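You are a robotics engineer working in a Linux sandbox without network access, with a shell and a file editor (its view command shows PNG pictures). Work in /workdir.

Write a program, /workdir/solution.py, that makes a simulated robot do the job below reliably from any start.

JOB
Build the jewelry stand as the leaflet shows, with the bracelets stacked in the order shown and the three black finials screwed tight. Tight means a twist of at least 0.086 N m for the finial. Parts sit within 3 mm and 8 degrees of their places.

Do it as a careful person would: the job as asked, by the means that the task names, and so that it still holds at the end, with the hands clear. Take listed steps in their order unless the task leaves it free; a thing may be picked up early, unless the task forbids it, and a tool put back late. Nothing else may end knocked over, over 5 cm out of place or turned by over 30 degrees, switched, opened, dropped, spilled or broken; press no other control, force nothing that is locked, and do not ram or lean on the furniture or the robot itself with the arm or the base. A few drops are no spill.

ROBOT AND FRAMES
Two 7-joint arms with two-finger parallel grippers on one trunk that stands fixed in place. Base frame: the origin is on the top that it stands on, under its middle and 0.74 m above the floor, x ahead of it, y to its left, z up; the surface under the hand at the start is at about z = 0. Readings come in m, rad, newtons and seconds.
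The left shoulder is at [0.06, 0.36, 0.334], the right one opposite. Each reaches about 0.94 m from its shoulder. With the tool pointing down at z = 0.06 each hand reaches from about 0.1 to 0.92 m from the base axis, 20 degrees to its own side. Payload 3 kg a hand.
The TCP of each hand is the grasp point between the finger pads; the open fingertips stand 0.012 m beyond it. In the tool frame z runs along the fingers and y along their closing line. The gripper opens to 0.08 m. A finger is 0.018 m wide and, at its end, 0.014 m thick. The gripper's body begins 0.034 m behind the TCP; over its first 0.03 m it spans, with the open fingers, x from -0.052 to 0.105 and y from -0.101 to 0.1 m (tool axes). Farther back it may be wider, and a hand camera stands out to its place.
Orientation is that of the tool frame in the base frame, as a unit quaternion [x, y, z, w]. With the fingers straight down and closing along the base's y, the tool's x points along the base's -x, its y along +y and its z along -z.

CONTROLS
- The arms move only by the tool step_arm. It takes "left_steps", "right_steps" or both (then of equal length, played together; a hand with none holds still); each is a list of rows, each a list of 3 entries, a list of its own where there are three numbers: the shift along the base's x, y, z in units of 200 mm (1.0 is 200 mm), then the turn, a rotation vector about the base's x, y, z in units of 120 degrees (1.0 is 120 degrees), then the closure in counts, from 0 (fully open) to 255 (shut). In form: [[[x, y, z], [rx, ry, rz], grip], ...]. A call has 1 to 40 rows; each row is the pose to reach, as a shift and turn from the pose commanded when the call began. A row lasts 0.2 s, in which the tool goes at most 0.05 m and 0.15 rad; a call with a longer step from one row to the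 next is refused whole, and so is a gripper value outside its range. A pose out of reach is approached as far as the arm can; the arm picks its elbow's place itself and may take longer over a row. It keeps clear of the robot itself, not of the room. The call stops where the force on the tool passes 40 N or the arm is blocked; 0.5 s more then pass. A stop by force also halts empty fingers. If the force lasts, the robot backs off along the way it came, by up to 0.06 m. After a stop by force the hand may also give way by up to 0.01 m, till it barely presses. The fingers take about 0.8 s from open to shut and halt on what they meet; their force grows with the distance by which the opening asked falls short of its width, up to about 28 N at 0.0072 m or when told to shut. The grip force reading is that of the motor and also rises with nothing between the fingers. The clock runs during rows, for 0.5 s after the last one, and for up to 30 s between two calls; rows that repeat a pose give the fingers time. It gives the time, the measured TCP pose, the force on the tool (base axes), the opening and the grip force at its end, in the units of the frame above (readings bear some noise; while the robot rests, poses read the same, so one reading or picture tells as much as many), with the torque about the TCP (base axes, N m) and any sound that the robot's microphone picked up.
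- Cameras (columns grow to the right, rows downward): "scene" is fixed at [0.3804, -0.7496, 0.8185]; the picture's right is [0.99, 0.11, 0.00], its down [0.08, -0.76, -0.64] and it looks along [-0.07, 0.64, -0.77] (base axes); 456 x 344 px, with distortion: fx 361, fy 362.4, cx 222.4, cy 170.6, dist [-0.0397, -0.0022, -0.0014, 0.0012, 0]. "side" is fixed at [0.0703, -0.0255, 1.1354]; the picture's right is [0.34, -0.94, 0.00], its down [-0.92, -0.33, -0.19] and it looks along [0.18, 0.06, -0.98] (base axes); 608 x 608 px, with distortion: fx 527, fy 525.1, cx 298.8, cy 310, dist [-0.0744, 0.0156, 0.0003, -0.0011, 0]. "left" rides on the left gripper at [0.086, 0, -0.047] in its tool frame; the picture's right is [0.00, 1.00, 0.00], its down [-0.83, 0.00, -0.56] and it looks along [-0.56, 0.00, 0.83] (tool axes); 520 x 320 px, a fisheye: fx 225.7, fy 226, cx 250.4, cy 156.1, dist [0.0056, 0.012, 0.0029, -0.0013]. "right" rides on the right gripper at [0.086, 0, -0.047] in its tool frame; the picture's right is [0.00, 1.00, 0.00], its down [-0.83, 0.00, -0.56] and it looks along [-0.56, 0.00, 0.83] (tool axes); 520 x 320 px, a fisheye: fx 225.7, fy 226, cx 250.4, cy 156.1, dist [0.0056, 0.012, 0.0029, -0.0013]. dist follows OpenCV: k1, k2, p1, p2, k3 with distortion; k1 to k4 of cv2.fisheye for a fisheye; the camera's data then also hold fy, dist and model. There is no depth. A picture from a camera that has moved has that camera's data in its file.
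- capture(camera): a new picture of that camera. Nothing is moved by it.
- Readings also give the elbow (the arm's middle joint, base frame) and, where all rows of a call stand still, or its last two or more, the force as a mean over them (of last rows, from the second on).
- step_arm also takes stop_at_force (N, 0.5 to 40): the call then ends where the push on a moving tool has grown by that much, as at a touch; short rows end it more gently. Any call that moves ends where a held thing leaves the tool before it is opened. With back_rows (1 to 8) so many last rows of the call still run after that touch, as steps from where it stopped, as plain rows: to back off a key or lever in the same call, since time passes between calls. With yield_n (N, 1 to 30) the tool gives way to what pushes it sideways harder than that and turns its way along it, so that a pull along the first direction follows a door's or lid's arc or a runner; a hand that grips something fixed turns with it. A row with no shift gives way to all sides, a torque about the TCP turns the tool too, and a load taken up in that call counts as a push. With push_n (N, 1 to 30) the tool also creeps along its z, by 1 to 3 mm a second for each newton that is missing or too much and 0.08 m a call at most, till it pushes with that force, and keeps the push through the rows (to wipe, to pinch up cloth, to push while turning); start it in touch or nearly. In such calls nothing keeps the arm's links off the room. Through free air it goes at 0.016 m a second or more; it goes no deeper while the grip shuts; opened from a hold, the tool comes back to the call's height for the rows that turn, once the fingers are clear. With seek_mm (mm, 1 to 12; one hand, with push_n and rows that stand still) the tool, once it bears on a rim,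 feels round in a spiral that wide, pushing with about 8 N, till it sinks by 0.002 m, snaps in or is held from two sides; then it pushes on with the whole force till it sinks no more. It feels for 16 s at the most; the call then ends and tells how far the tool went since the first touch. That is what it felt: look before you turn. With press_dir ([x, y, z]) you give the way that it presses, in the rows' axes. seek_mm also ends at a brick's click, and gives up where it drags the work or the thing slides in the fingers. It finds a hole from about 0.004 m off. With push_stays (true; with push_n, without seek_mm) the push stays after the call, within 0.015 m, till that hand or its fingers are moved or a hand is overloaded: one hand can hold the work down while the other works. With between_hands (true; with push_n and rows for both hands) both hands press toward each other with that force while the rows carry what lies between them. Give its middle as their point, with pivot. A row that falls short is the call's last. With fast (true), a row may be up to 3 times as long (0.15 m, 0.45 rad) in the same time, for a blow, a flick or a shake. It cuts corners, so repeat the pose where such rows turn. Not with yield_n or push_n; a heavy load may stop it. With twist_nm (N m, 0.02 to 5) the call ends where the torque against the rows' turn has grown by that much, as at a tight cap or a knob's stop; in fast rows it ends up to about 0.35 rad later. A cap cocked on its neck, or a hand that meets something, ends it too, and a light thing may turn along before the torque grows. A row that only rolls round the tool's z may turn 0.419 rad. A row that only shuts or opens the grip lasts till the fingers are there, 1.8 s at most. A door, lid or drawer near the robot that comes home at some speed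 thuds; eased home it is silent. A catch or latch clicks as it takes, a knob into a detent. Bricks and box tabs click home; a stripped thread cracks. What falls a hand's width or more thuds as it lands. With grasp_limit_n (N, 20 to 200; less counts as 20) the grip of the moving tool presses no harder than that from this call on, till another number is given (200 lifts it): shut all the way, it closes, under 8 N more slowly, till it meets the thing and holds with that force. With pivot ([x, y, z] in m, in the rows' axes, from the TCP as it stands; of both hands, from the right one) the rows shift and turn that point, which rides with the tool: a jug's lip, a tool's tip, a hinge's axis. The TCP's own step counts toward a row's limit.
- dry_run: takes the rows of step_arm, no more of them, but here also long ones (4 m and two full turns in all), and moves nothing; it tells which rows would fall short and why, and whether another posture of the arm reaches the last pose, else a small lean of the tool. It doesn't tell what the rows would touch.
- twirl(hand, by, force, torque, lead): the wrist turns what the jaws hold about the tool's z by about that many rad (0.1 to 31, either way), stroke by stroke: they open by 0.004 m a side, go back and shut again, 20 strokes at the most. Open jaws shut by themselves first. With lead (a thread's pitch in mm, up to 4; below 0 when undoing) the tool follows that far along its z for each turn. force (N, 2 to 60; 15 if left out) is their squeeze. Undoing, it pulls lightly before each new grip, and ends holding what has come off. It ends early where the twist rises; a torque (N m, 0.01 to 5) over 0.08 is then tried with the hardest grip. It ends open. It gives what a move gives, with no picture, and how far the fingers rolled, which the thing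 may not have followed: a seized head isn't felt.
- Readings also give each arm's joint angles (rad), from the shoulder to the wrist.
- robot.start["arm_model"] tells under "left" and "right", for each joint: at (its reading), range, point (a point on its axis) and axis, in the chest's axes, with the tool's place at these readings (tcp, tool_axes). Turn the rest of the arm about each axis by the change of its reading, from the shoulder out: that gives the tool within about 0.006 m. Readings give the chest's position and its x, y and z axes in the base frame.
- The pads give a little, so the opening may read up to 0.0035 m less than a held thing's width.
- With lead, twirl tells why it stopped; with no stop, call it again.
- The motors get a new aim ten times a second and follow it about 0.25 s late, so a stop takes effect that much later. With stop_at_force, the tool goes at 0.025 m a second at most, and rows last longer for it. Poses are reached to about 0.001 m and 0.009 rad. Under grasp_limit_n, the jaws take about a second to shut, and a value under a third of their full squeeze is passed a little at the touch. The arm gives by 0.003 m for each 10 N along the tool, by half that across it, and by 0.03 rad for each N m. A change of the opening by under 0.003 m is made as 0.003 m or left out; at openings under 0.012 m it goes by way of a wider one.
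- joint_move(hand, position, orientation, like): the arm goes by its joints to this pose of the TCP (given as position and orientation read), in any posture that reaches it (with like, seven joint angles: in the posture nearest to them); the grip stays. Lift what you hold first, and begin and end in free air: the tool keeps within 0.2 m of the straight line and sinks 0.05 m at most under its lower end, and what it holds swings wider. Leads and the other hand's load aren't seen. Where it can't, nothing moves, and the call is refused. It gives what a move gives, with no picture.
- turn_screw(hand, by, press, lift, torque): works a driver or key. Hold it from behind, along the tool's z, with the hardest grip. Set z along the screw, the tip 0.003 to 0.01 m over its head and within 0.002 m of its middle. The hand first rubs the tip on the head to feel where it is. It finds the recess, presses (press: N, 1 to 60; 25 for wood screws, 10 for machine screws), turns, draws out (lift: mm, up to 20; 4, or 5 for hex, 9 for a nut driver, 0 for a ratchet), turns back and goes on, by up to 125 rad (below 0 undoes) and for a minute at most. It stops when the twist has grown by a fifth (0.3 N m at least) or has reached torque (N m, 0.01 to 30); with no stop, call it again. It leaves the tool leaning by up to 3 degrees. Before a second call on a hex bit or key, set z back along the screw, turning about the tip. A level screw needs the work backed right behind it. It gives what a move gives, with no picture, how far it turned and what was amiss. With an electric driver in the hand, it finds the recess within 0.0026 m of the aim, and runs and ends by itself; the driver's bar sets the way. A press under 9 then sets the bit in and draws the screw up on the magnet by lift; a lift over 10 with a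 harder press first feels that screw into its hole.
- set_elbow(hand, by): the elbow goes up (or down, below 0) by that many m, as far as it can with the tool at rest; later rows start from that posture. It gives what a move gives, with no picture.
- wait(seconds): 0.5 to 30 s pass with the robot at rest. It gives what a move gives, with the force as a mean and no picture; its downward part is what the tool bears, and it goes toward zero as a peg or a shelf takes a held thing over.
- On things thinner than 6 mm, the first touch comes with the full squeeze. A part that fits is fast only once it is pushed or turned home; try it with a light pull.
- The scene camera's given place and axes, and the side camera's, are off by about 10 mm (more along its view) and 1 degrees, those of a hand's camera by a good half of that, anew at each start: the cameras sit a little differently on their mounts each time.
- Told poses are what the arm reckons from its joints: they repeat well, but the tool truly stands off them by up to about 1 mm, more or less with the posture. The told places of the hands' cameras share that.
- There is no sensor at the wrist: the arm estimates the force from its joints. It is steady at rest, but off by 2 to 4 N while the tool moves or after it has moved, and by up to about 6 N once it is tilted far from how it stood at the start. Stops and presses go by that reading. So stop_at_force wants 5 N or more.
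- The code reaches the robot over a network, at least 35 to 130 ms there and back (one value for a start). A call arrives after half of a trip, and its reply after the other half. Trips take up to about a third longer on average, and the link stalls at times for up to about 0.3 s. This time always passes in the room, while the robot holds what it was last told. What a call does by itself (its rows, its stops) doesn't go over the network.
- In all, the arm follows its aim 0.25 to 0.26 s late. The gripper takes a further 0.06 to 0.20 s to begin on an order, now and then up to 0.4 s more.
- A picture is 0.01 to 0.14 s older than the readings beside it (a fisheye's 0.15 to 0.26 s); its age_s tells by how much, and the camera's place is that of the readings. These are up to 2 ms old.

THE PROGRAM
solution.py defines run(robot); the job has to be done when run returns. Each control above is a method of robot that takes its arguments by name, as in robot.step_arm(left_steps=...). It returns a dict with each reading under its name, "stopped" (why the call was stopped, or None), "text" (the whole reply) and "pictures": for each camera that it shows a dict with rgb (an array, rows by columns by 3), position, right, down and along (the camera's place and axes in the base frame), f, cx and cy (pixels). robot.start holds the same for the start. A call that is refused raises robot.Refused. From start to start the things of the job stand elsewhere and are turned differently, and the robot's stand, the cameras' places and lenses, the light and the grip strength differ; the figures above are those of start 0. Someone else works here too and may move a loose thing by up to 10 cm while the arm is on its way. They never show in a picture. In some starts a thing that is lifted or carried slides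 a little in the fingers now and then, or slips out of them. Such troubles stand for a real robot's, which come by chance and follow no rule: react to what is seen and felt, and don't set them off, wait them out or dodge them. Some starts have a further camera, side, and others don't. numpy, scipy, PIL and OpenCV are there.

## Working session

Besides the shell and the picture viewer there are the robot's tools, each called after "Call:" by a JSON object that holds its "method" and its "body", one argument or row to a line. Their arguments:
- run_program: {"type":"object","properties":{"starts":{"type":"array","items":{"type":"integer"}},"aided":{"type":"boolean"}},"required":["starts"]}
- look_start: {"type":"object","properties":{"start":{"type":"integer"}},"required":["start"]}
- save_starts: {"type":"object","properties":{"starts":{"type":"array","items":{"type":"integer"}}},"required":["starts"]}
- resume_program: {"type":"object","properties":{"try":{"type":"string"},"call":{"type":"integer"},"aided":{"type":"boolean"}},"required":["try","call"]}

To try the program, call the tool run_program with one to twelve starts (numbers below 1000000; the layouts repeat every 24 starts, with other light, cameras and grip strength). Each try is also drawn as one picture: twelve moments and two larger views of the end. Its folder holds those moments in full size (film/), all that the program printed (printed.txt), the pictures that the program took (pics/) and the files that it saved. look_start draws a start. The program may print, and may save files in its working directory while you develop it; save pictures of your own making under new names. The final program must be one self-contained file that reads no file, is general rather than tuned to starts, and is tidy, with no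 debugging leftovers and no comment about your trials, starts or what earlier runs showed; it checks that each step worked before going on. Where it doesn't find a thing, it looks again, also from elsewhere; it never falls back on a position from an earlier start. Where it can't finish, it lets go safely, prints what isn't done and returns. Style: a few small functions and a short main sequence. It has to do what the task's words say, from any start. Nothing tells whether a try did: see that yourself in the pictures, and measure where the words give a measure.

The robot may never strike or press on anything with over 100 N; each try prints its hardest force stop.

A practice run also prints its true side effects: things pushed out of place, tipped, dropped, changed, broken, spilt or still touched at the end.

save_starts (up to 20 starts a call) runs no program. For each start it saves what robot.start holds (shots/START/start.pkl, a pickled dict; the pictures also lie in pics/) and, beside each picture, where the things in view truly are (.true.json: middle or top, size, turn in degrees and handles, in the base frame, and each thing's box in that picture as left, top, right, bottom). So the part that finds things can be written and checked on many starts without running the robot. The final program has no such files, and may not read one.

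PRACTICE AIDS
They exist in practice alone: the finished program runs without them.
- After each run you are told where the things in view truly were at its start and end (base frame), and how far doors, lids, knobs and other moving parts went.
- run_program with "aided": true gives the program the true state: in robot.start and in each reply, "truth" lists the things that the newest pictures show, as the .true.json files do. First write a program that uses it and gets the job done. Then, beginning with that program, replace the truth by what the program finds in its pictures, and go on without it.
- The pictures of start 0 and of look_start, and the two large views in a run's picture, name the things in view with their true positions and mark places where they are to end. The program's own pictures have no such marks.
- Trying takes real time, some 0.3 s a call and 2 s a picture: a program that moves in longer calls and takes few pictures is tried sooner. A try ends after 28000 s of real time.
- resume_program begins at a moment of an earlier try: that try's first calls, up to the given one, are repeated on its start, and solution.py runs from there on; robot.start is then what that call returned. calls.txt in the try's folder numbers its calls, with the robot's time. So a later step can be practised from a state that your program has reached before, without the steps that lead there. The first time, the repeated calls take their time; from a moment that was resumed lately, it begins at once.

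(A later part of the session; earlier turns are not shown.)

```bash
cd /workdir; cat src/80_fit.py src/82_work.py src/90_main.py
```

```text
# ------------------------------------------------------------------ the leaflet

@dataclass
class Seat:
    """Where a kind of part belongs, as a spot (mm) on the body that carries it."""
    kind: Kind
    carrier: Body
    spot: tuple
    short: float = 0  # how far over its place the part is let go

    @property
    def home(self):
        return self.carrier.pose @ shift(np.multiply(self.spot, MM))

    @property
    def pose(self):
        return self.home @ shift((self.short + self.kind.thread) * MM * Z)


def leaflet(bench):
    """The leaflet's steps in their order, each as the seats that it fills."""
    def fitted(name):
        return next(part for part in bench.fitted if part.kind.name == name)

    yield [*(Seat(KINDS["cone"], bench.base, (*peg, MARBLE_TOP)) for peg in CONE_PEGS),
           Seat(KINDS["column"], bench.base, (*COLUMN_PEG, MARBLE_TOP)),
           Seat(KINDS["cup"], bench.base, (*RECESS, MARBLE_TOP - 6))]
    for level, colour in enumerate(BRACELET_ORDER):
        yield [Seat(KINDS[f"{colour} bracelet"], bench.base, (*COLUMN_PEG, MARBLE_TOP + 16 * level), max(0, 22 - 16 * level))]
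    for size, socket in SOCKETS.items():
        yield [Seat(KINDS[f"{size} post"], bench.base, (*socket, MARBLE_TOP))]
    for (name, depth), size in product((("bar", 19), ("finial", 9)), sorted(POST_LENGTHS, key=POST_LENGTHS.get)):
        yield [Seat(KINDS[name], fitted(f"{size} post"), (0, 0, POST_LENGTHS[size] - depth))]


# ------------------------------------------------------------------ the moves

TIGHT = 0.086  # N m
THREAD = 6 * 2 * np.pi  # the turn that takes a finial down its stud
UNITS = np.array([MM] * 3 + [DEG] * 3)  # DEV


def fit_hold(arm, views):
    """Fit how the held part sits in the fingers, in which it may have slid."""
    def fitted(start, swing, handicap):
        body = Body(kind.shape, start @ arm.gripped)
        refine(body, views, [3, 2, 3, *swing], (), (7, 5, 3), axes=np.eye(4))
        fit = refine(body, views, [1.5, 1.5, 1.5, *swing], (), (3, 2, 1.5), axes=np.eye(4))
        return fit - handicap, body.pose if handicap else arm.gripped, body.pose

    kind = arm.load.kind
    if kind.small:
        return
    index, old = views[0].index, arm.gripped  # DEV
    views = [View(arm, view.picture, np.eye(4), view.opening) for view in views]
    fits = [fitted(shift(-slid * MM * arm.tool[2, :3]), [0.3, 0.7, 0.3], 0.06 * bool(slid))
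            for slid in np.arange(0, kind.grip / 6 + 1, 3)]
    fits += [fitted(turn(swung * DEG * Y), [3 if kind.width > 50 else 0.3, 3, 0.3], 0.2) for swung in range(-18, 19, 6)]
    fit, arm.gripped, arm.hold = max(fits, key=lambda f: f[0])
    arm.load.pose = arm.tool @ arm.hold
    print("  hold v%d fit %.2f alt %.2f w %.1f" % (index, fits[0][0], max(f[0] for f in fits[1:]), arm.opening / MM), step_between(old, arm.hold) / UNITS, "SLID" * int(fit > fits[0][0]))  # DEV


def hover_over(bench, arm, part, posture, opening):
    """Go to a posture over a loose part and make sure that it has not been moved meanwhile."""
    arm.grip(opening)
    Room(bench, arm).travel(posture)
    sure = evidence(Body(part.shape, part.pose), [arm.look()], [1, 1] + [0.1] * 4, (2, 2, 1.5), bench.besides(part))
    print("  hover v%d sure %.2f" % (len(LOG) - 1, sure), "pitch %.0f" % (np.arcsin(arm.tool[2, 0]) / DEG))  # DEV
    if sure < 0.04:
        raise Trouble(f"the {part.kind.name} has moved")


def take(bench, arm, part, seat):
    """Pick a loose part up, if possible so that it can go straight to its seat."""
    room = Room(bench, arm, part)
    plan = plan_take(room, part, seat, False)[1] or plan_take(room, part, seat, True)[1]
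    if plan is None:
        raise Trouble(f"the {part.kind.name} cannot be gripped where it lies")
    grasp, posture, direct = plan
    hover_over(bench, arm, part, posture, grasp.opening)
    touched = arm.slide(grasp.tool, 4 * MM, stop_at_force=12)["stopped"]
    if norm(place(arm.tool) - place(grasp.tool)) > (3 if touched or direct else 7) * MM:
        raise Trouble(f"the fingers met something on their way down to the {part.kind.name}")
    arm.grip(0)
    print("  gripped", step_between(grasp.tool, arm.tool) / UNITS, arm.force, arm.opening, direct)  # DEV
    if not 0.45 * part.kind.width * MM < arm.opening < grasp.opening - 2 * MM:
        raise Trouble(f"the fingers missed the {part.kind.name}")
    hold = grasp.hold if arm.opening < (part.kind.width + 2) * MM else inv(grasp.tool) @ part.pose
    strayed = step_between(np.eye(4), inv(arm.tool) @ grasp.tool) * [1, 0, 1, 0, 1, 0]  # the pads undo the rest
    arm.load, arm.well_held = part, direct and arm.opening > 0.7 * part.kind.width * MM
    arm.gripped = arm.hold = nudged(np.eye(4), strayed) @ hold
    arm.slide(grasp.hover, 6 * MM, stop_at_force=15)
    fit_hold(arm, [arm.look()])


def let_go(arm):
    """Open the fingers if they are shut, and go back to where the hand last hovered."""
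    arm.load = None
    if arm.closure == 255:
        arm.grip(min(WIDE, arm.opening + 0.011))
    arm.slide(arm.hover, 8 * MM)


def set_down(bench, arm, seat):
    """Put the held part down on a free spot, from where it can be taken better."""
    part, room = arm.load, Room(bench, arm)
    pose, posture = plan_rest(room, part.kind, arm.hold, seat)
    tool = pose @ inv(arm.hold)
    room.travel(posture)
    fit_hold(arm, [arm.look()])
    arm.slide(shift(-MM * Z) @ tool, 2 * MM, stop_at_force=7)
    print("  set down", part.middle / MM, "lean %.0f" % (lean(part.pose) / DEG), (arm.tool - tool)[2, 3] / MM)  # DEV
    if (arm.tool - tool)[2, 3] > (6 + 10 * bench.whim) * MM:
        raise Trouble(f"something lies where the {part.kind.name} was to be put down")
    let_go(arm)
    part.moves += 1
    if lean(part.pose) < 0.6:
        part.pose = bench.upright(part)
    if part.moves > 2:
        raise Trouble(f"the {part.kind.name} has been put down again and again")


def tip_over(bench, arm, bar):
    """Push a bar on by a quarter turn. Tells whether it lay where that can be done."""
    plan = plan_tip(Room(bench, arm, bar), bar)
    if plan:
        tool, posture, push = plan
        hover_over(bench, arm, bar, posture, TIPPING)
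        if not arm.slide(tool, 4 * MM, stop_at_force=12)["stopped"]:
            arm.slide(shift(push) @ tool, (4 + 8 * bench.whim) * MM)
            bar.pose = shift(push * [1, 1, 0]) @ bench.upright(bar)
        let_go(arm)
    return bool(plan)


def lower(arm, goal, pace):
    """Bring the held part in line with a pose, and then down to it or till it touches."""
    step = step_between(arm.load.pose, goal)
    if norm(step[3:]) > 0.8 * DEG:
        step = step_between(arm.tool, goal @ inv(arm.hold))
    else:
        step[3:] = 0
    lined_up = int(max(norm(step[:2]) / 0.005, norm(step[3:]) / 0.04)) + 1
    down = min(40 - lined_up, int(abs(step[2]) / pace) + 1)
    steps = [step * [1, 1, 0, 1, 1, 1] * k / lined_up for k in range(1, lined_up)]
    return arm.steps(steps + [step * [1, 1, (k + 1) / down, 1, 1, 1] for k in range(down)], stop_at_force=7)


def seat_offset(bench, seat, views):
    """How well the views show a seat's carrier, and how far off its reckoned place they have the seat."""
    carrier = Body(seat.carrier.shape, seat.carrier.pose)
    doubt = [2, 2, 1, *LEVEL[1:], 0.2] if carrier.shape is BASE else [2, 2, *LEVEL, 1]
    fit = refine(carrier, views, doubt, (), (6, 4, 3, 2, 1.5), bench.besides(seat.carrier))
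    offset = place(carrier.pose @ inv(seat.carrier.pose) @ seat.home - seat.home)
    print("  carrier fit %.2f" % fit, offset / MM, "v%d" % views[0].index)  # DEV
    return fit, (offset - (0.4 * offset).clip(-0.7 * MM, 0.7 * MM)) * (fit > 0.35)


def take_aim(bench, arm, seat):
    """Hover over a seat and view it from both sides of the held part. Gives the pose that the part must reach."""
    room, views = Room(bench, arm), []
    plan = plan_seat(room, seat.kind, arm.hold, seat)[1]
    if plan is None:
        return None
    room.travel(plan[1])
    for side in (1, -1):
        for aside, down in ((20, 10), (20, 0), (10, 0), (0, 0)):
            tool = shift(-down * MM * Z) @ arm.hover @ shift(side * aside * MM * Y)
            if room.gap(arm.linkage.followed(arm.joints, tool, 2)[-1]) > 6 * MM:
                break
        arm.slide(tool, 0.01)
        views.append(arm.look())
    fit_hold(arm, views)
    fit, offset = seat_offset(bench, seat, views)
    if 0 < fit < 0.4 - 0.15 * bench.whim or norm(offset) > 7 * MM:
        raise Trouble(f"the seat of the {seat.kind.name} is not where it was")
    return shift(offset) @ plan[0]


def peck(arm, seat, goal):
    """Lower the held part to a pose or till it touches. Gives the height (mm) that is left."""
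    kind = seat.kind
    lower(arm, shift((kind.snug - kind.thread + 6) * MM * Z) @ goal, 3 * MM)
    lower(arm, shift(-4 * MM * (not seat.short) * Z) @ goal, 1.2 * MM)
    print("  peck left %.1f" % ((arm.load.pose - goal)[2, 3] / MM), arm.force, step_between(goal, arm.load.pose) / UNITS)  # DEV
    return (arm.load.pose - goal)[2, 3] / MM


def put_in(bench, arm, seat):
    """Bring the held part into its seat, feeling round for it if need be. Tells whether that could be done."""
    def back_off(height):
        arm.slide(shift(height * MM * Z) @ arm.tool, 3 * MM)

    kind = seat.kind
    for ring in (1.2, 2.2):
        goal = take_aim(bench, arm, seat)
        if goal is None:
            return False
        lower(arm, shift((kind.entry + 10 - seat.short) * MM * Z) @ goal, 3 * MM)
        entered = kind.snug / 2 + 1.5
        if kind.thread:  # a finial that has caught must not be lifted again, so first feel where the stud ends
            entered = peck(arm, seat, shift(6 * MM * arm.tool[:3, 1]) @ goal) - 2
            back_off(6)
        for aside in [0 * X] + [turn(angle * Z)[:3, 0] for angle in np.arange(0, 6, 1.5 / ring)]:
            left = peck(arm, seat, shift(ring * MM * aside) @ goal)
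            if left < entered:
                arm.hover = shift((arm.hover - arm.tool)[2, 3] * Z) @ arm.tool
                return True
            back_off(6 + max(0, kind.snug - kind.thread - left))
        arm.slide(arm.hover, 5 * MM)
    return False


def run_down(arm, start, stroke, wide):
    """Run a finial down its stud in strokes: back with the fingers open, and forth with them shut."""
    angles = np.r_[np.linspace(0, stroke, int(stroke / (0.14 if abs(start[2, 0]) > 0.1 else 0.38)) + 2), stroke]
    to_and_fro, openings = [spin(angle) for angle in np.r_[angles, stroke - angles]], np.repeat([wide, 0], len(angles))
    left, astray = int(THREAD / stroke), True
    while left:
        arm.grip(wide)
        if astray:
            arm.slide(start)
        count = min(left, 40 // len(to_and_fro))
        left, astray = left - count, arm.steps(to_and_fro * count, list(openings) * count)["stopped"]
        if arm.opening < wide / 2 and not astray:
            raise Trouble("the finial is not on its stud")


def bears_twist(arm, middle, wide):
    """Turn a finial on a little. Tells whether it stopped the hand with well over the twist that makes it tight."""
    arm.grip(wide)
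    for angle in (0.35, 0.25):
        arm.slide(nudged(middle, spin(angle)))
    arm.grip(0)
    stopped = arm.steps([spin(-0.05 * (k + 1)) for k in range(11)], twist_nm=3 * TIGHT)["stopped"]
    print("%.2f%s" % (0.25 - turn_between(middle, arm.tool)[2], "*" * ("torque" in str(stopped))), end=" ")  # DEV
    return "torque" in str(stopped)


def screw_tight(bench, arm, finial):
    """Screw a finial down, with the fingers keeping off the next bar. Tells whether it bore the twist twice running."""
    arm.load, finial.fallen, wide = None, True, (finial.kind.width + 7) * MM
    middle = downward(heading(arm.tool) + np.pi, np.arcsin(arm.tool[2, 0]) * (abs(arm.tool[2, 0]) > 0.1))
    middle[:3, 3] = place(finial.pose) + (finial.kind.grip * MM - DEEPER) * Z
    stroke = widest_stroke(Room(bench, arm, finial), arm.joints, shift(DEEPER * Z) @ middle) or min(STROKES)
    run_down(arm, nudged(middle, spin(-stroke / 2)), stroke, wide)
    tight = any(bears_twist(arm, middle, wide) and bears_twist(arm, middle, wide) for _ in range(40))
    print("screw", stroke, "%.2f" % np.arcsin(middle[2, 0]))  # DEV
    arm.grip(wide)
    arm.slide(middle)
    return tight


def square_up(bench, bar):
    """Screwing drags a bar round within its play; a pinch on one of its arms turns it back in line."""
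    def price(option):
        room, tool = option
        cost, posture = approach(room, tool, shift(0.045 * Z) @ tool, 0.034)
        return cost, (room.arm, tool, posture)

    rooms = [Room(bench, arm, bar, parked=True) for arm in bench.arms]
    plan = cheapest([(stretch(room.arm, bar.middle) + 4 * abs(pitch),
                      (room, bar.pose @ shift(off, 0, 0.012) @ downward(yaw, pitch)))
                     for room, off, yaw, pitch in product(rooms, (0.035, -0.035), (0, np.pi), PITCHES)], price)[1]
    if plan is None:
        raise Trouble("a bar is out of reach")
    arm, tool, posture = plan
    make_way(bench, arm)
    arm.grip(0.034)
    Room(bench, arm).travel(posture)
    if not arm.slide(tool, 3 * MM, stop_at_force=9)["stopped"]:
        arm.grip(0)
    in_line = 7 * MM < arm.opening < 10.5 * MM
    print("  pinch", arm.opening, arm.force)  # DEV
    let_go(arm)
    if not in_line:
        raise Trouble("a bar does not come in line with the base")


def seated(bench, arm, seat, part):
    """Whether the part shows in its place, from where the hand is or else from where nothing hides it."""
    def shown(views):
        fit, offset = seat_offset(bench, seat, views)
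        seen = Body(part.shape, shift(offset) @ seat.home)
        sure = evidence(seen, views, [3, 3, 0.7 + seat.kind.thread, 1, 1, 5], (6, 4, 3, 2, 1.5), bench.besides(part))
        print("  seated v%d sure %.2f" % (views[0].index, sure), step_between(shift(offset) @ seat.home, seen.pose) / UNITS, tr(lambda t: norm(t["centre"] - seen.middle) < 0.009))  # DEV
        return fit > 0.35 and sure > 0.11 and norm(place(seen.pose - seat.home) - offset) < 6 * MM

    return shown([arm.look()]) or shown(look_closely(bench, arm, part))


def advance(bench, seat):
    """Bring a part to a seat, or into a better position for that. Tells whether the seat is filled."""
    kind = seat.kind
    arm = next((arm for arm in bench.arms if arm.load), None)
    if arm is None:
        parts = [part for part in bench.loose if part.kind is kind]
        choice = choose(bench, parts, seat) or choose(bench, parts, seat, cramped=True)
        if choice is None:
            bench.forget(*parts)
            raise Trouble(f"no {kind.name} is in sight and within reach")
        arm, part, _ = choice
        print(kind.name, arm.name, part.middle / MM)  # DEV
        make_way(bench, arm)
        inspect(bench, arm, part)
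        if part.rolled and tip_over(bench, arm, part):
            return False
        take(bench, arm, part, seat)
    part = arm.load
    make_way(bench, arm)
    try:
        if not (arm.well_held and put_in(bench, arm, seat)):
            set_down(bench, arm, seat)
            return False
    except Trouble:
        if arm.load or norm((part.middle - place(seat.home))[:2]) > 5 * MM:
            raise
        part.pose = seat.pose  # it slipped right over its seat and may have dropped in
    tight = kind.thread and screw_tight(bench, arm, part)
    let_go(arm)
    part.pose = seat.home
    if not (tight or seated(bench, arm, seat, part)):
        raise Trouble(f"the {kind.name} does not sit in its place")
    if kind.thread and not tight:
        print(f"Not done: the finial on the {seat.carrier.kind.name} did not come tight.")
    bench.loose.remove(part)
    bench.fitted.append(part)
    return True


def draw_back(bench):
    for arm in bench.arms:
        if arm.load:
            arm.slide(arm.hover, 4 * MM)
        else:
            let_go(arm)


def recover(bench):
    """Get the hands clear, and find the base and the loose parts anew."""
    draw_back(bench)
    views = look_around(bench)
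    follow_base(bench, views)
    take_stock(bench, views)


def fill(bench, seats):
    """Fill the seats of one step; one that gives trouble waits till the others have had their turn."""
    bench.whim, troubled = 0, False
    for _ in range(8 + 3 * len(seats)):
        try:
            if troubled:
                recover(bench)
            troubled = False
            if advance(bench, seats[0]):
                seats.pop(0)
        except Trouble as trouble:
            print(f"Trying again: {trouble}.")
            bench.whim, troubled = bench.whim + 0.7, True
            if not any(arm.load for arm in bench.arms):
                seats.append(seats.pop(0))
        if not seats:
            return
    raise Trouble(f"the {seats[0].kind.name} could not be fitted")


# ------------------------------------------------------------------ the job

def build(bench):
    get_bearings(bench)
    for seats in leaflet(bench):
        fill(bench, seats)
    for part in bench.fitted:
        if part.shape is BAR:
            persist(bench, square_up, part)


def stand_clear(bench):
    """Put down what is still held, and take both hands out of the way."""
    draw_back(bench)
    for arm in bench.arms:
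        if arm.load:
            set_down(bench, arm, None)
    for arm in bench.arms:
        make_way(bench, arm)


def run(robot):
    bench = Bench(robot)
    try:
        build(bench)
    except Trouble as trouble:
        left = [name for name, kind in KINDS.items() if sum(part.kind is kind for part in bench.fitted) < kind.count]
        print(f"Not done: {trouble}. Still to be fitted: {', '.join(left) or 'nothing'}.")
    try:
        if bench.base:
            persist(bench, stand_clear)
    except Trouble as trouble:
        print(f"Not done: the hands are not parked, as {trouble}.")
```

```bash
cd /workdir; cat src/70_handling.py
```

```text
# ------------------------------------------------------------------ taking and putting down

DETOUR = 6.0  # the cost of putting a part down once more on its way
DEEPER = 3 * MM  # how much lower the hand grips a finial to screw it down
STROKES = 1.5, 1.0, 0.6  # the turns by which it may do so
TIPPING = 0.05  # the opening with which a bar is tipped over
PITCHES = np.array([0, 12, -12, 22, -22, -29, 33, 44]) * DEG


@dataclass
class Grasp:
    cost: float
    tool: np.ndarray
    hover: np.ndarray
    hold: np.ndarray
    opening: float
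    exact: bool


def handles(part):
    """(cost, spot, yaw, skew) for the places to pinch a part; the pinch turns it by the skew."""
    kind, pose = part.kind, part.pose
    along = pose[:3, 0 if kind.turns == 2 or lean(pose) < 12 * DEG else 2]
    yaw = np.arctan2(along[1], along[0])
    if kind.turns == 2:
        for off, skew, k in product((0, 0.026, -0.026, 0.05, -0.05), np.array([0, 20, -20, 40, -40, 55, -55]) * DEG, range(2)):
            spot = carried(pose, np.array([off, 0, 0.005])) + (kind.grip * MM - 0.005) * Z * (lean(pose) < 1)
            yield 40 * abs(off) + 4 * abs(skew), spot, yaw + k * np.pi + skew, skew
    else:
        spot = carried(pose, kind.grip * MM * Z) if lean(pose) < 12 * DEG or kind.turns == 4 else part.middle
        for k in range(kind.turns):
            angle = 2 * np.pi * k / kind.turns
            across = abs(np.sin(lean(pose)) * np.sin(angle))
            if across < 0.45 or kind.small:
                yield 6 * across, spot, yaw + angle, 0


def grasp_at(bench, part, handle, pitch, variation):
    """The way to take a part by a handle, if the fingers get a hold there."""
    (cost, spot, yaw, skew), kind = handle, part.kind
    aside, up, turned, tipped, slant, roll = variation * [0.006 * (1 + (kind.turns == 2)), 0.012, 0.17, 0.1, 0.6, 0.35]
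    skew, pitch = skew + turned * (kind.turns != ROUND), pitch + tipped
    roll = (roll - roll.clip(-0.1, 0.1)) * kind.small
    tool = shift(spot + abs(up) * (kind.turns != 2) * Z) @ downward(yaw + turned, pitch) @ shift(aside * X) @ turn(roll * X)
    x, y, _ = carried(inv(tool), part.skin).T
    sides = np.percentile(y[abs(x) <= max(0.012, abs(x).min())], [0, 100])
    tool, opening = tool @ shift(sides.mean() * Y), min(WIDE, np.ptp(sides) + 0.01)
    squeezed = shift(place(tool)) @ turn(skew * Z + roll * tool[:3, 0]) @ shift(-place(tool)) @ part.pose
    tips = carried(tool, np.array(list(product((-0.01, 0, 0.01), np.linspace(-1, 1, 19) * (opening / 2 + 0.016), [0.012]))))
    raised = max(0, (bench.ground(tips) - tips[:, 2]).max() + 1.6 * MM)
    tool = shift(raised * Z) @ tool
    held, palm = carried(inv(tool) @ squeezed, kind.shape.skin), hand_boxes(WIDE)[:len(HAND_BOXES), :, None]
    bite = 0.012 - held[abs(held[:, 0]) < 0.008, 2].min(initial=1)
    if bite < 5 * MM or ((held > palm[:, 0]) & (held < palm[:, 1])).all(-1).any():
        return None
    back = unit((-tool[:3, 2] if abs(pitch) > 20 * DEG else Z) + slant * tool[:3, 0]) if kind.turns != 4 else Z
    flat = kind.turns == 4 or lean(part.pose) < (0.5 if kind.small else 12) * DEG
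    exact = flat and not (roll or kind.turns == 2 and (cost or aside))
    cost += 4 * abs(pitch) + 150 * raised + 3 * ramp(bite, 8 * MM, 5 * MM) + norm(variation) + DETOUR * (not exact)
    return Grasp(cost + bench.whim * CHANCE.random(), tool, shift(0.055 * back) @ tool, inv(tool) @ squeezed, opening, exact)


def lifting_gap(room, part, grasp):
    """The room that a part has to spare while it is pinched and lifted."""
    wedged = min(3 * MM, room.body_gap(part) - 1.5 * MM)
    return min(room.body_gap(Body(part.shape, (grasp.tool + share * (grasp.hover - grasp.tool)) @ grasp.hold))
               - (wedged if share < 1 else 5 * MM) for share in np.linspace(0, 1, 5))


def grasps(room, part, cramped):
    """The regular grasps on a part or, where it is cramped, variations bred to leave the hand more room."""
    def rated(way, variation):
        grasp = grasp_at(room.bench, part, *way, variation)
        if not (grasp and cramped):
            return -1, way, variation, grasp
        gap = min(room.hand_gap(grasp.tool + share * (grasp.hover - grasp.tool), grasp.opening, True) - share * 3.5 * MM
                  for share in (0, 0.5, 1))
        gap = min(gap, 2 * MM + 3 * lifting_gap(room, part, grasp))
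        return gap - (gap > -0.015 and room.posture_for(grasp.hover, grasp.tool)[1] is None), way, variation, grasp

    pool = [rated(way, np.zeros(6)) for way in product(handles(part), PITCHES)]
    for count in (40, 20, 10, 10, 10) * cramped:
        pool = sorted(pool, key=lambda entry: -entry[0])[:count]
        pool += [rated(way, CHANCE.normal(variation, 0.1 + count / 80).clip(-1, 1))
                 for _, way, variation, _ in pool * (160 // count)]
    return [(grasp.cost, grasp) for *_, grasp in pool if grasp]


def approach(room, tool, hover, opening):
    """(cost, posture) for hovering so that the hand can go straight in to a pose."""
    gap = room.hand_gap(tool, opening, True)
    for share in (0.2, 0.55):
        gap = min(gap, room.hand_gap(tool + share * (hover - tool), opening, True)) if gap > 1.5 * MM else 0
    if gap < 1.5 * MM or room.hand_gap(hover, opening) < 5 * MM:
        return RULED_OUT
    strain, posture = room.posture_for(hover, tool)
    return strain + 1.5 * ramp(gap, 12 * MM, 0), posture


def widest_stroke(room, posture, tool):
    """How far the hand can turn to and fro about a finial that it has put on."""
    linkage, tool = room.arm.linkage, shift(-DEEPER * Z) @ tool
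    posture = linkage.followed(posture, tool, 2)[-1]
    for stroke in STROKES:
        passed = np.concatenate([linkage.followed(posture, nudged(tool, spin(side * (stroke / 2 + 0.1))), 4)
                                 for side in (1, -1)])
        if (linkage.slack(passed).min() > 0.03 and room.link_gaps(passed).min() > 5 * MM
                and all(room.hand_gap(swept, 0.033) > 2 * MM for swept in linkage.frames(passed)[2])):
            return stroke
    return 0


def plan_put(room, kind, hold, poses, rise, screwing=False):
    """(cost, (pose, posture)) for bringing a held part down to the best of these poses."""
    def price(pose):
        tool = pose @ inv(hold)
        cost, posture = approach(room, tool, shift(rise * Z) @ tool, min(WIDE, (kind.width + 10) * MM))
        if screwing and posture is not None:
            stroke = widest_stroke(room, posture, tool)
            cost += 3 * (1.5 - stroke) if stroke else np.inf
        return cost, (pose, posture)

    def averted(tool):
        return 1 + unit(place(tool) - room.arm.linkage.shoulder)[:2] @ tool[:2, 0]

    return cheapest([(0.5 * averted(pose @ inv(hold)) + room.bench.whim * CHANCE.random(), pose) for pose in poses], price)


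def ways_round(kind, pose):
    return [pose @ turn(2 * np.pi * k / kind.turns * Z) for k in range(kind.turns)]


def plan_seat(room, kind, hold, seat):
    """Like plan_put. A part that seems gripped a little too deep is allowed for by the sense of touch."""
    hold = hold @ shift(-np.clip(kind.grip * MM - inv(hold)[2, 3], 0, 4 * MM) * Z)
    poses = ways_round(kind, seat.pose @ turn(-heading(inv(hold)) * (kind.turns == ROUND) * Z))
    if kind.thread:
        poses = [pose for pose in poses if abs((pose @ inv(hold))[:3, 1] @ seat.pose[:3, 0]) < 0.55]
    return plan_put(room, kind, hold, poses, (kind.entry - seat.short + 25) * MM, kind.thread > 0)


def resting(kind, hold):
    """The turn of a held part that leaves it as nearly upright as the hand can near the table."""
    poses = [downward(0, pitch) @ hold for pitch in np.arange(PITCHES.min(), PITCHES.max() + DEG / 2, DEG)]
    return min(poses, key=lambda pose: abs(pose[2, 0]) if kind.turns == 2 else lean(pose))


def plan_take(room, part, seat, cramped):
    """(cost, (grasp, posture over it, whether the part can go straight to its seat)) for the best grasp."""
    fitting = {}

    def price(grasp):
        cost, posture = approach(room, grasp.tool, grasp.hover, grasp.opening)
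        if posture is None or lifting_gap(room, part, grasp) < 0:
            return RULED_OUT
        pitch = tuple(grasp.hold[[0, 2], 2].round(1))
        if grasp.exact and pitch not in fitting:
            fitting[pitch] = plan_seat(room, part.kind, grasp.hold, seat)[0]
        if grasp.exact and fitting[pitch] < DETOUR:
            return cost + fitting[pitch], (grasp, posture, True)
        topple = 10 * lean(resting(part.kind, grasp.hold)) * (part.kind.turns != 2)
        return cost + DETOUR * (grasp.exact + part.moves) + topple, (grasp, posture, False)

    return cheapest(grasps(room, part, cramped), price)


def plan_tip(room, bar):
    """(tool, posture over it, push) for tipping a rolled bar with a fingertip. Off the mat it would only slide."""
    way = unit(np.cross(bar.pose[:3, 0], Z))
    way *= -1 if way @ bar.pose[:3, 2] > 0 else 1
    fallen, hub = Body(BAR, shift(0.016 * way) @ bar.pose), carried(bar.pose, BAR.solids[0].skin)
    ground = room.bench.ground(np.r_[bar.skin, fallen.skin])
    if abs(ground - MAT_TOP * MM).max() > MM or room.body_gap(fallen) < 5 * MM:
        return None
    start = np.r_[hub.mean(0)[:2], ground[0] + 0.016] + (TIPPING / 2 - 3 * MM + ((hub - hub.mean(0)) @ way).min()) * way
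    push = 0.018 * way + 0.015 * Z

    def price(tool):
        cost, posture = approach(room, tool, shift(0.055 * Z) @ tool, TIPPING)
        return (cost, (tool, posture, push)) if room.hand_gap(shift(push) @ tool, TIPPING) > 3 * MM else RULED_OUT

    return cheapest([(4 * abs(pitch), shift(start) @ downward(heading(bar.pose) + yaw, pitch))
                     for yaw, pitch in product((0, np.pi), PITCHES[:3])], price)[1]


def stretch(arm, point):
    reach = norm((point - arm.linkage.shoulder)[:2])
    return 3 * reach + 25 * max(0, reach - 0.62)


def choose(bench, parts, seat, cramped=False):
    """The arm and the part that suit a seat best, and whether they can go straight to it."""
    def price(pair):
        arm, part = pair
        cost, plan = plan_take(Room(bench, arm, part, parked=True), part, seat, cramped)
        return cost, plan and (arm, part, plan[2])

    return cheapest([(2 * stretch(arm, part.middle) + stretch(arm, place(seat.pose)), (arm, part))
                     for arm, part in product(bench.arms, parts)], price)[1]


def free_spots(room, kind, hold):
    """(cost, poses) for the level, free spots near the arm where a held part could be put down."""
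    bench, rest = room.bench, resting(kind, hold)
    rest[:3, 3] = 0
    rest = rest @ shift(-kind.shape.middle)
    hand = carried(rest @ inv(hold), hand_corners(WIDE))
    rest = shift(-min(carried(rest, kind.shape.skin)[:, 2].min(), hand[:, 2].min() - 1.2 * MM) * Z) @ rest
    for x, y in product(np.arange(-0.1, 0.11, 0.025), np.arange(-0.55, 0.56, 0.025)):
        spot = carried(bench.mat.pose, np.array([x, y, 0]))
        spot[2] = bench.ground(spot)
        reach, gap = norm((spot - room.arm.linkage.shoulder)[:2]), room.tree.query(spot)[0]
        if 0.3 < reach < 0.78 and gap > kind.width * MM / 2 + 0.018 and spot[2] < 0.01:
            cramp = 3 * ramp(gap - kind.shape.radius, 0.06, -0.03) + 2 * ramp(reach, 0.35, 0.3) + 2 * (spot[2] == 0)
            yield (stretch(room.arm, spot) + cramp + bench.whim * CHANCE.random(),
                   [shift(spot) @ turn(k * np.pi / 6 * Z) @ rest for k in range(12)])


def plan_rest(room, kind, hold, seat):
    """(pose, posture) for putting a held part down where a hand can take it to its seat."""
    def roomy(pose):
        part = Part(kind, pose)
        return (room.bench.level_under(part, 0.008 + 0.014 * (lean(pose) > 0.2)) and room.body_gap(part) > 0.018
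                and (not part.rolled or plan_tip(room, part)))

    def price(poses):
        cost, plan = plan_put(room, kind, hold, filter(roomy, poses), 0.04)
        if plan and seat:
            onward = choose(room.bench, [Part(kind, room.bench.upright(Part(kind, plan[0])))], seat)
            cost += DETOUR * (not (onward and onward[2]))
        return cost, plan

    plan = cheapest(free_spots(room, kind, hold), price, 1.0)[1]
    if plan is None:
        raise Trouble(f"there is no free spot for the {kind.name}")
    return plan
```

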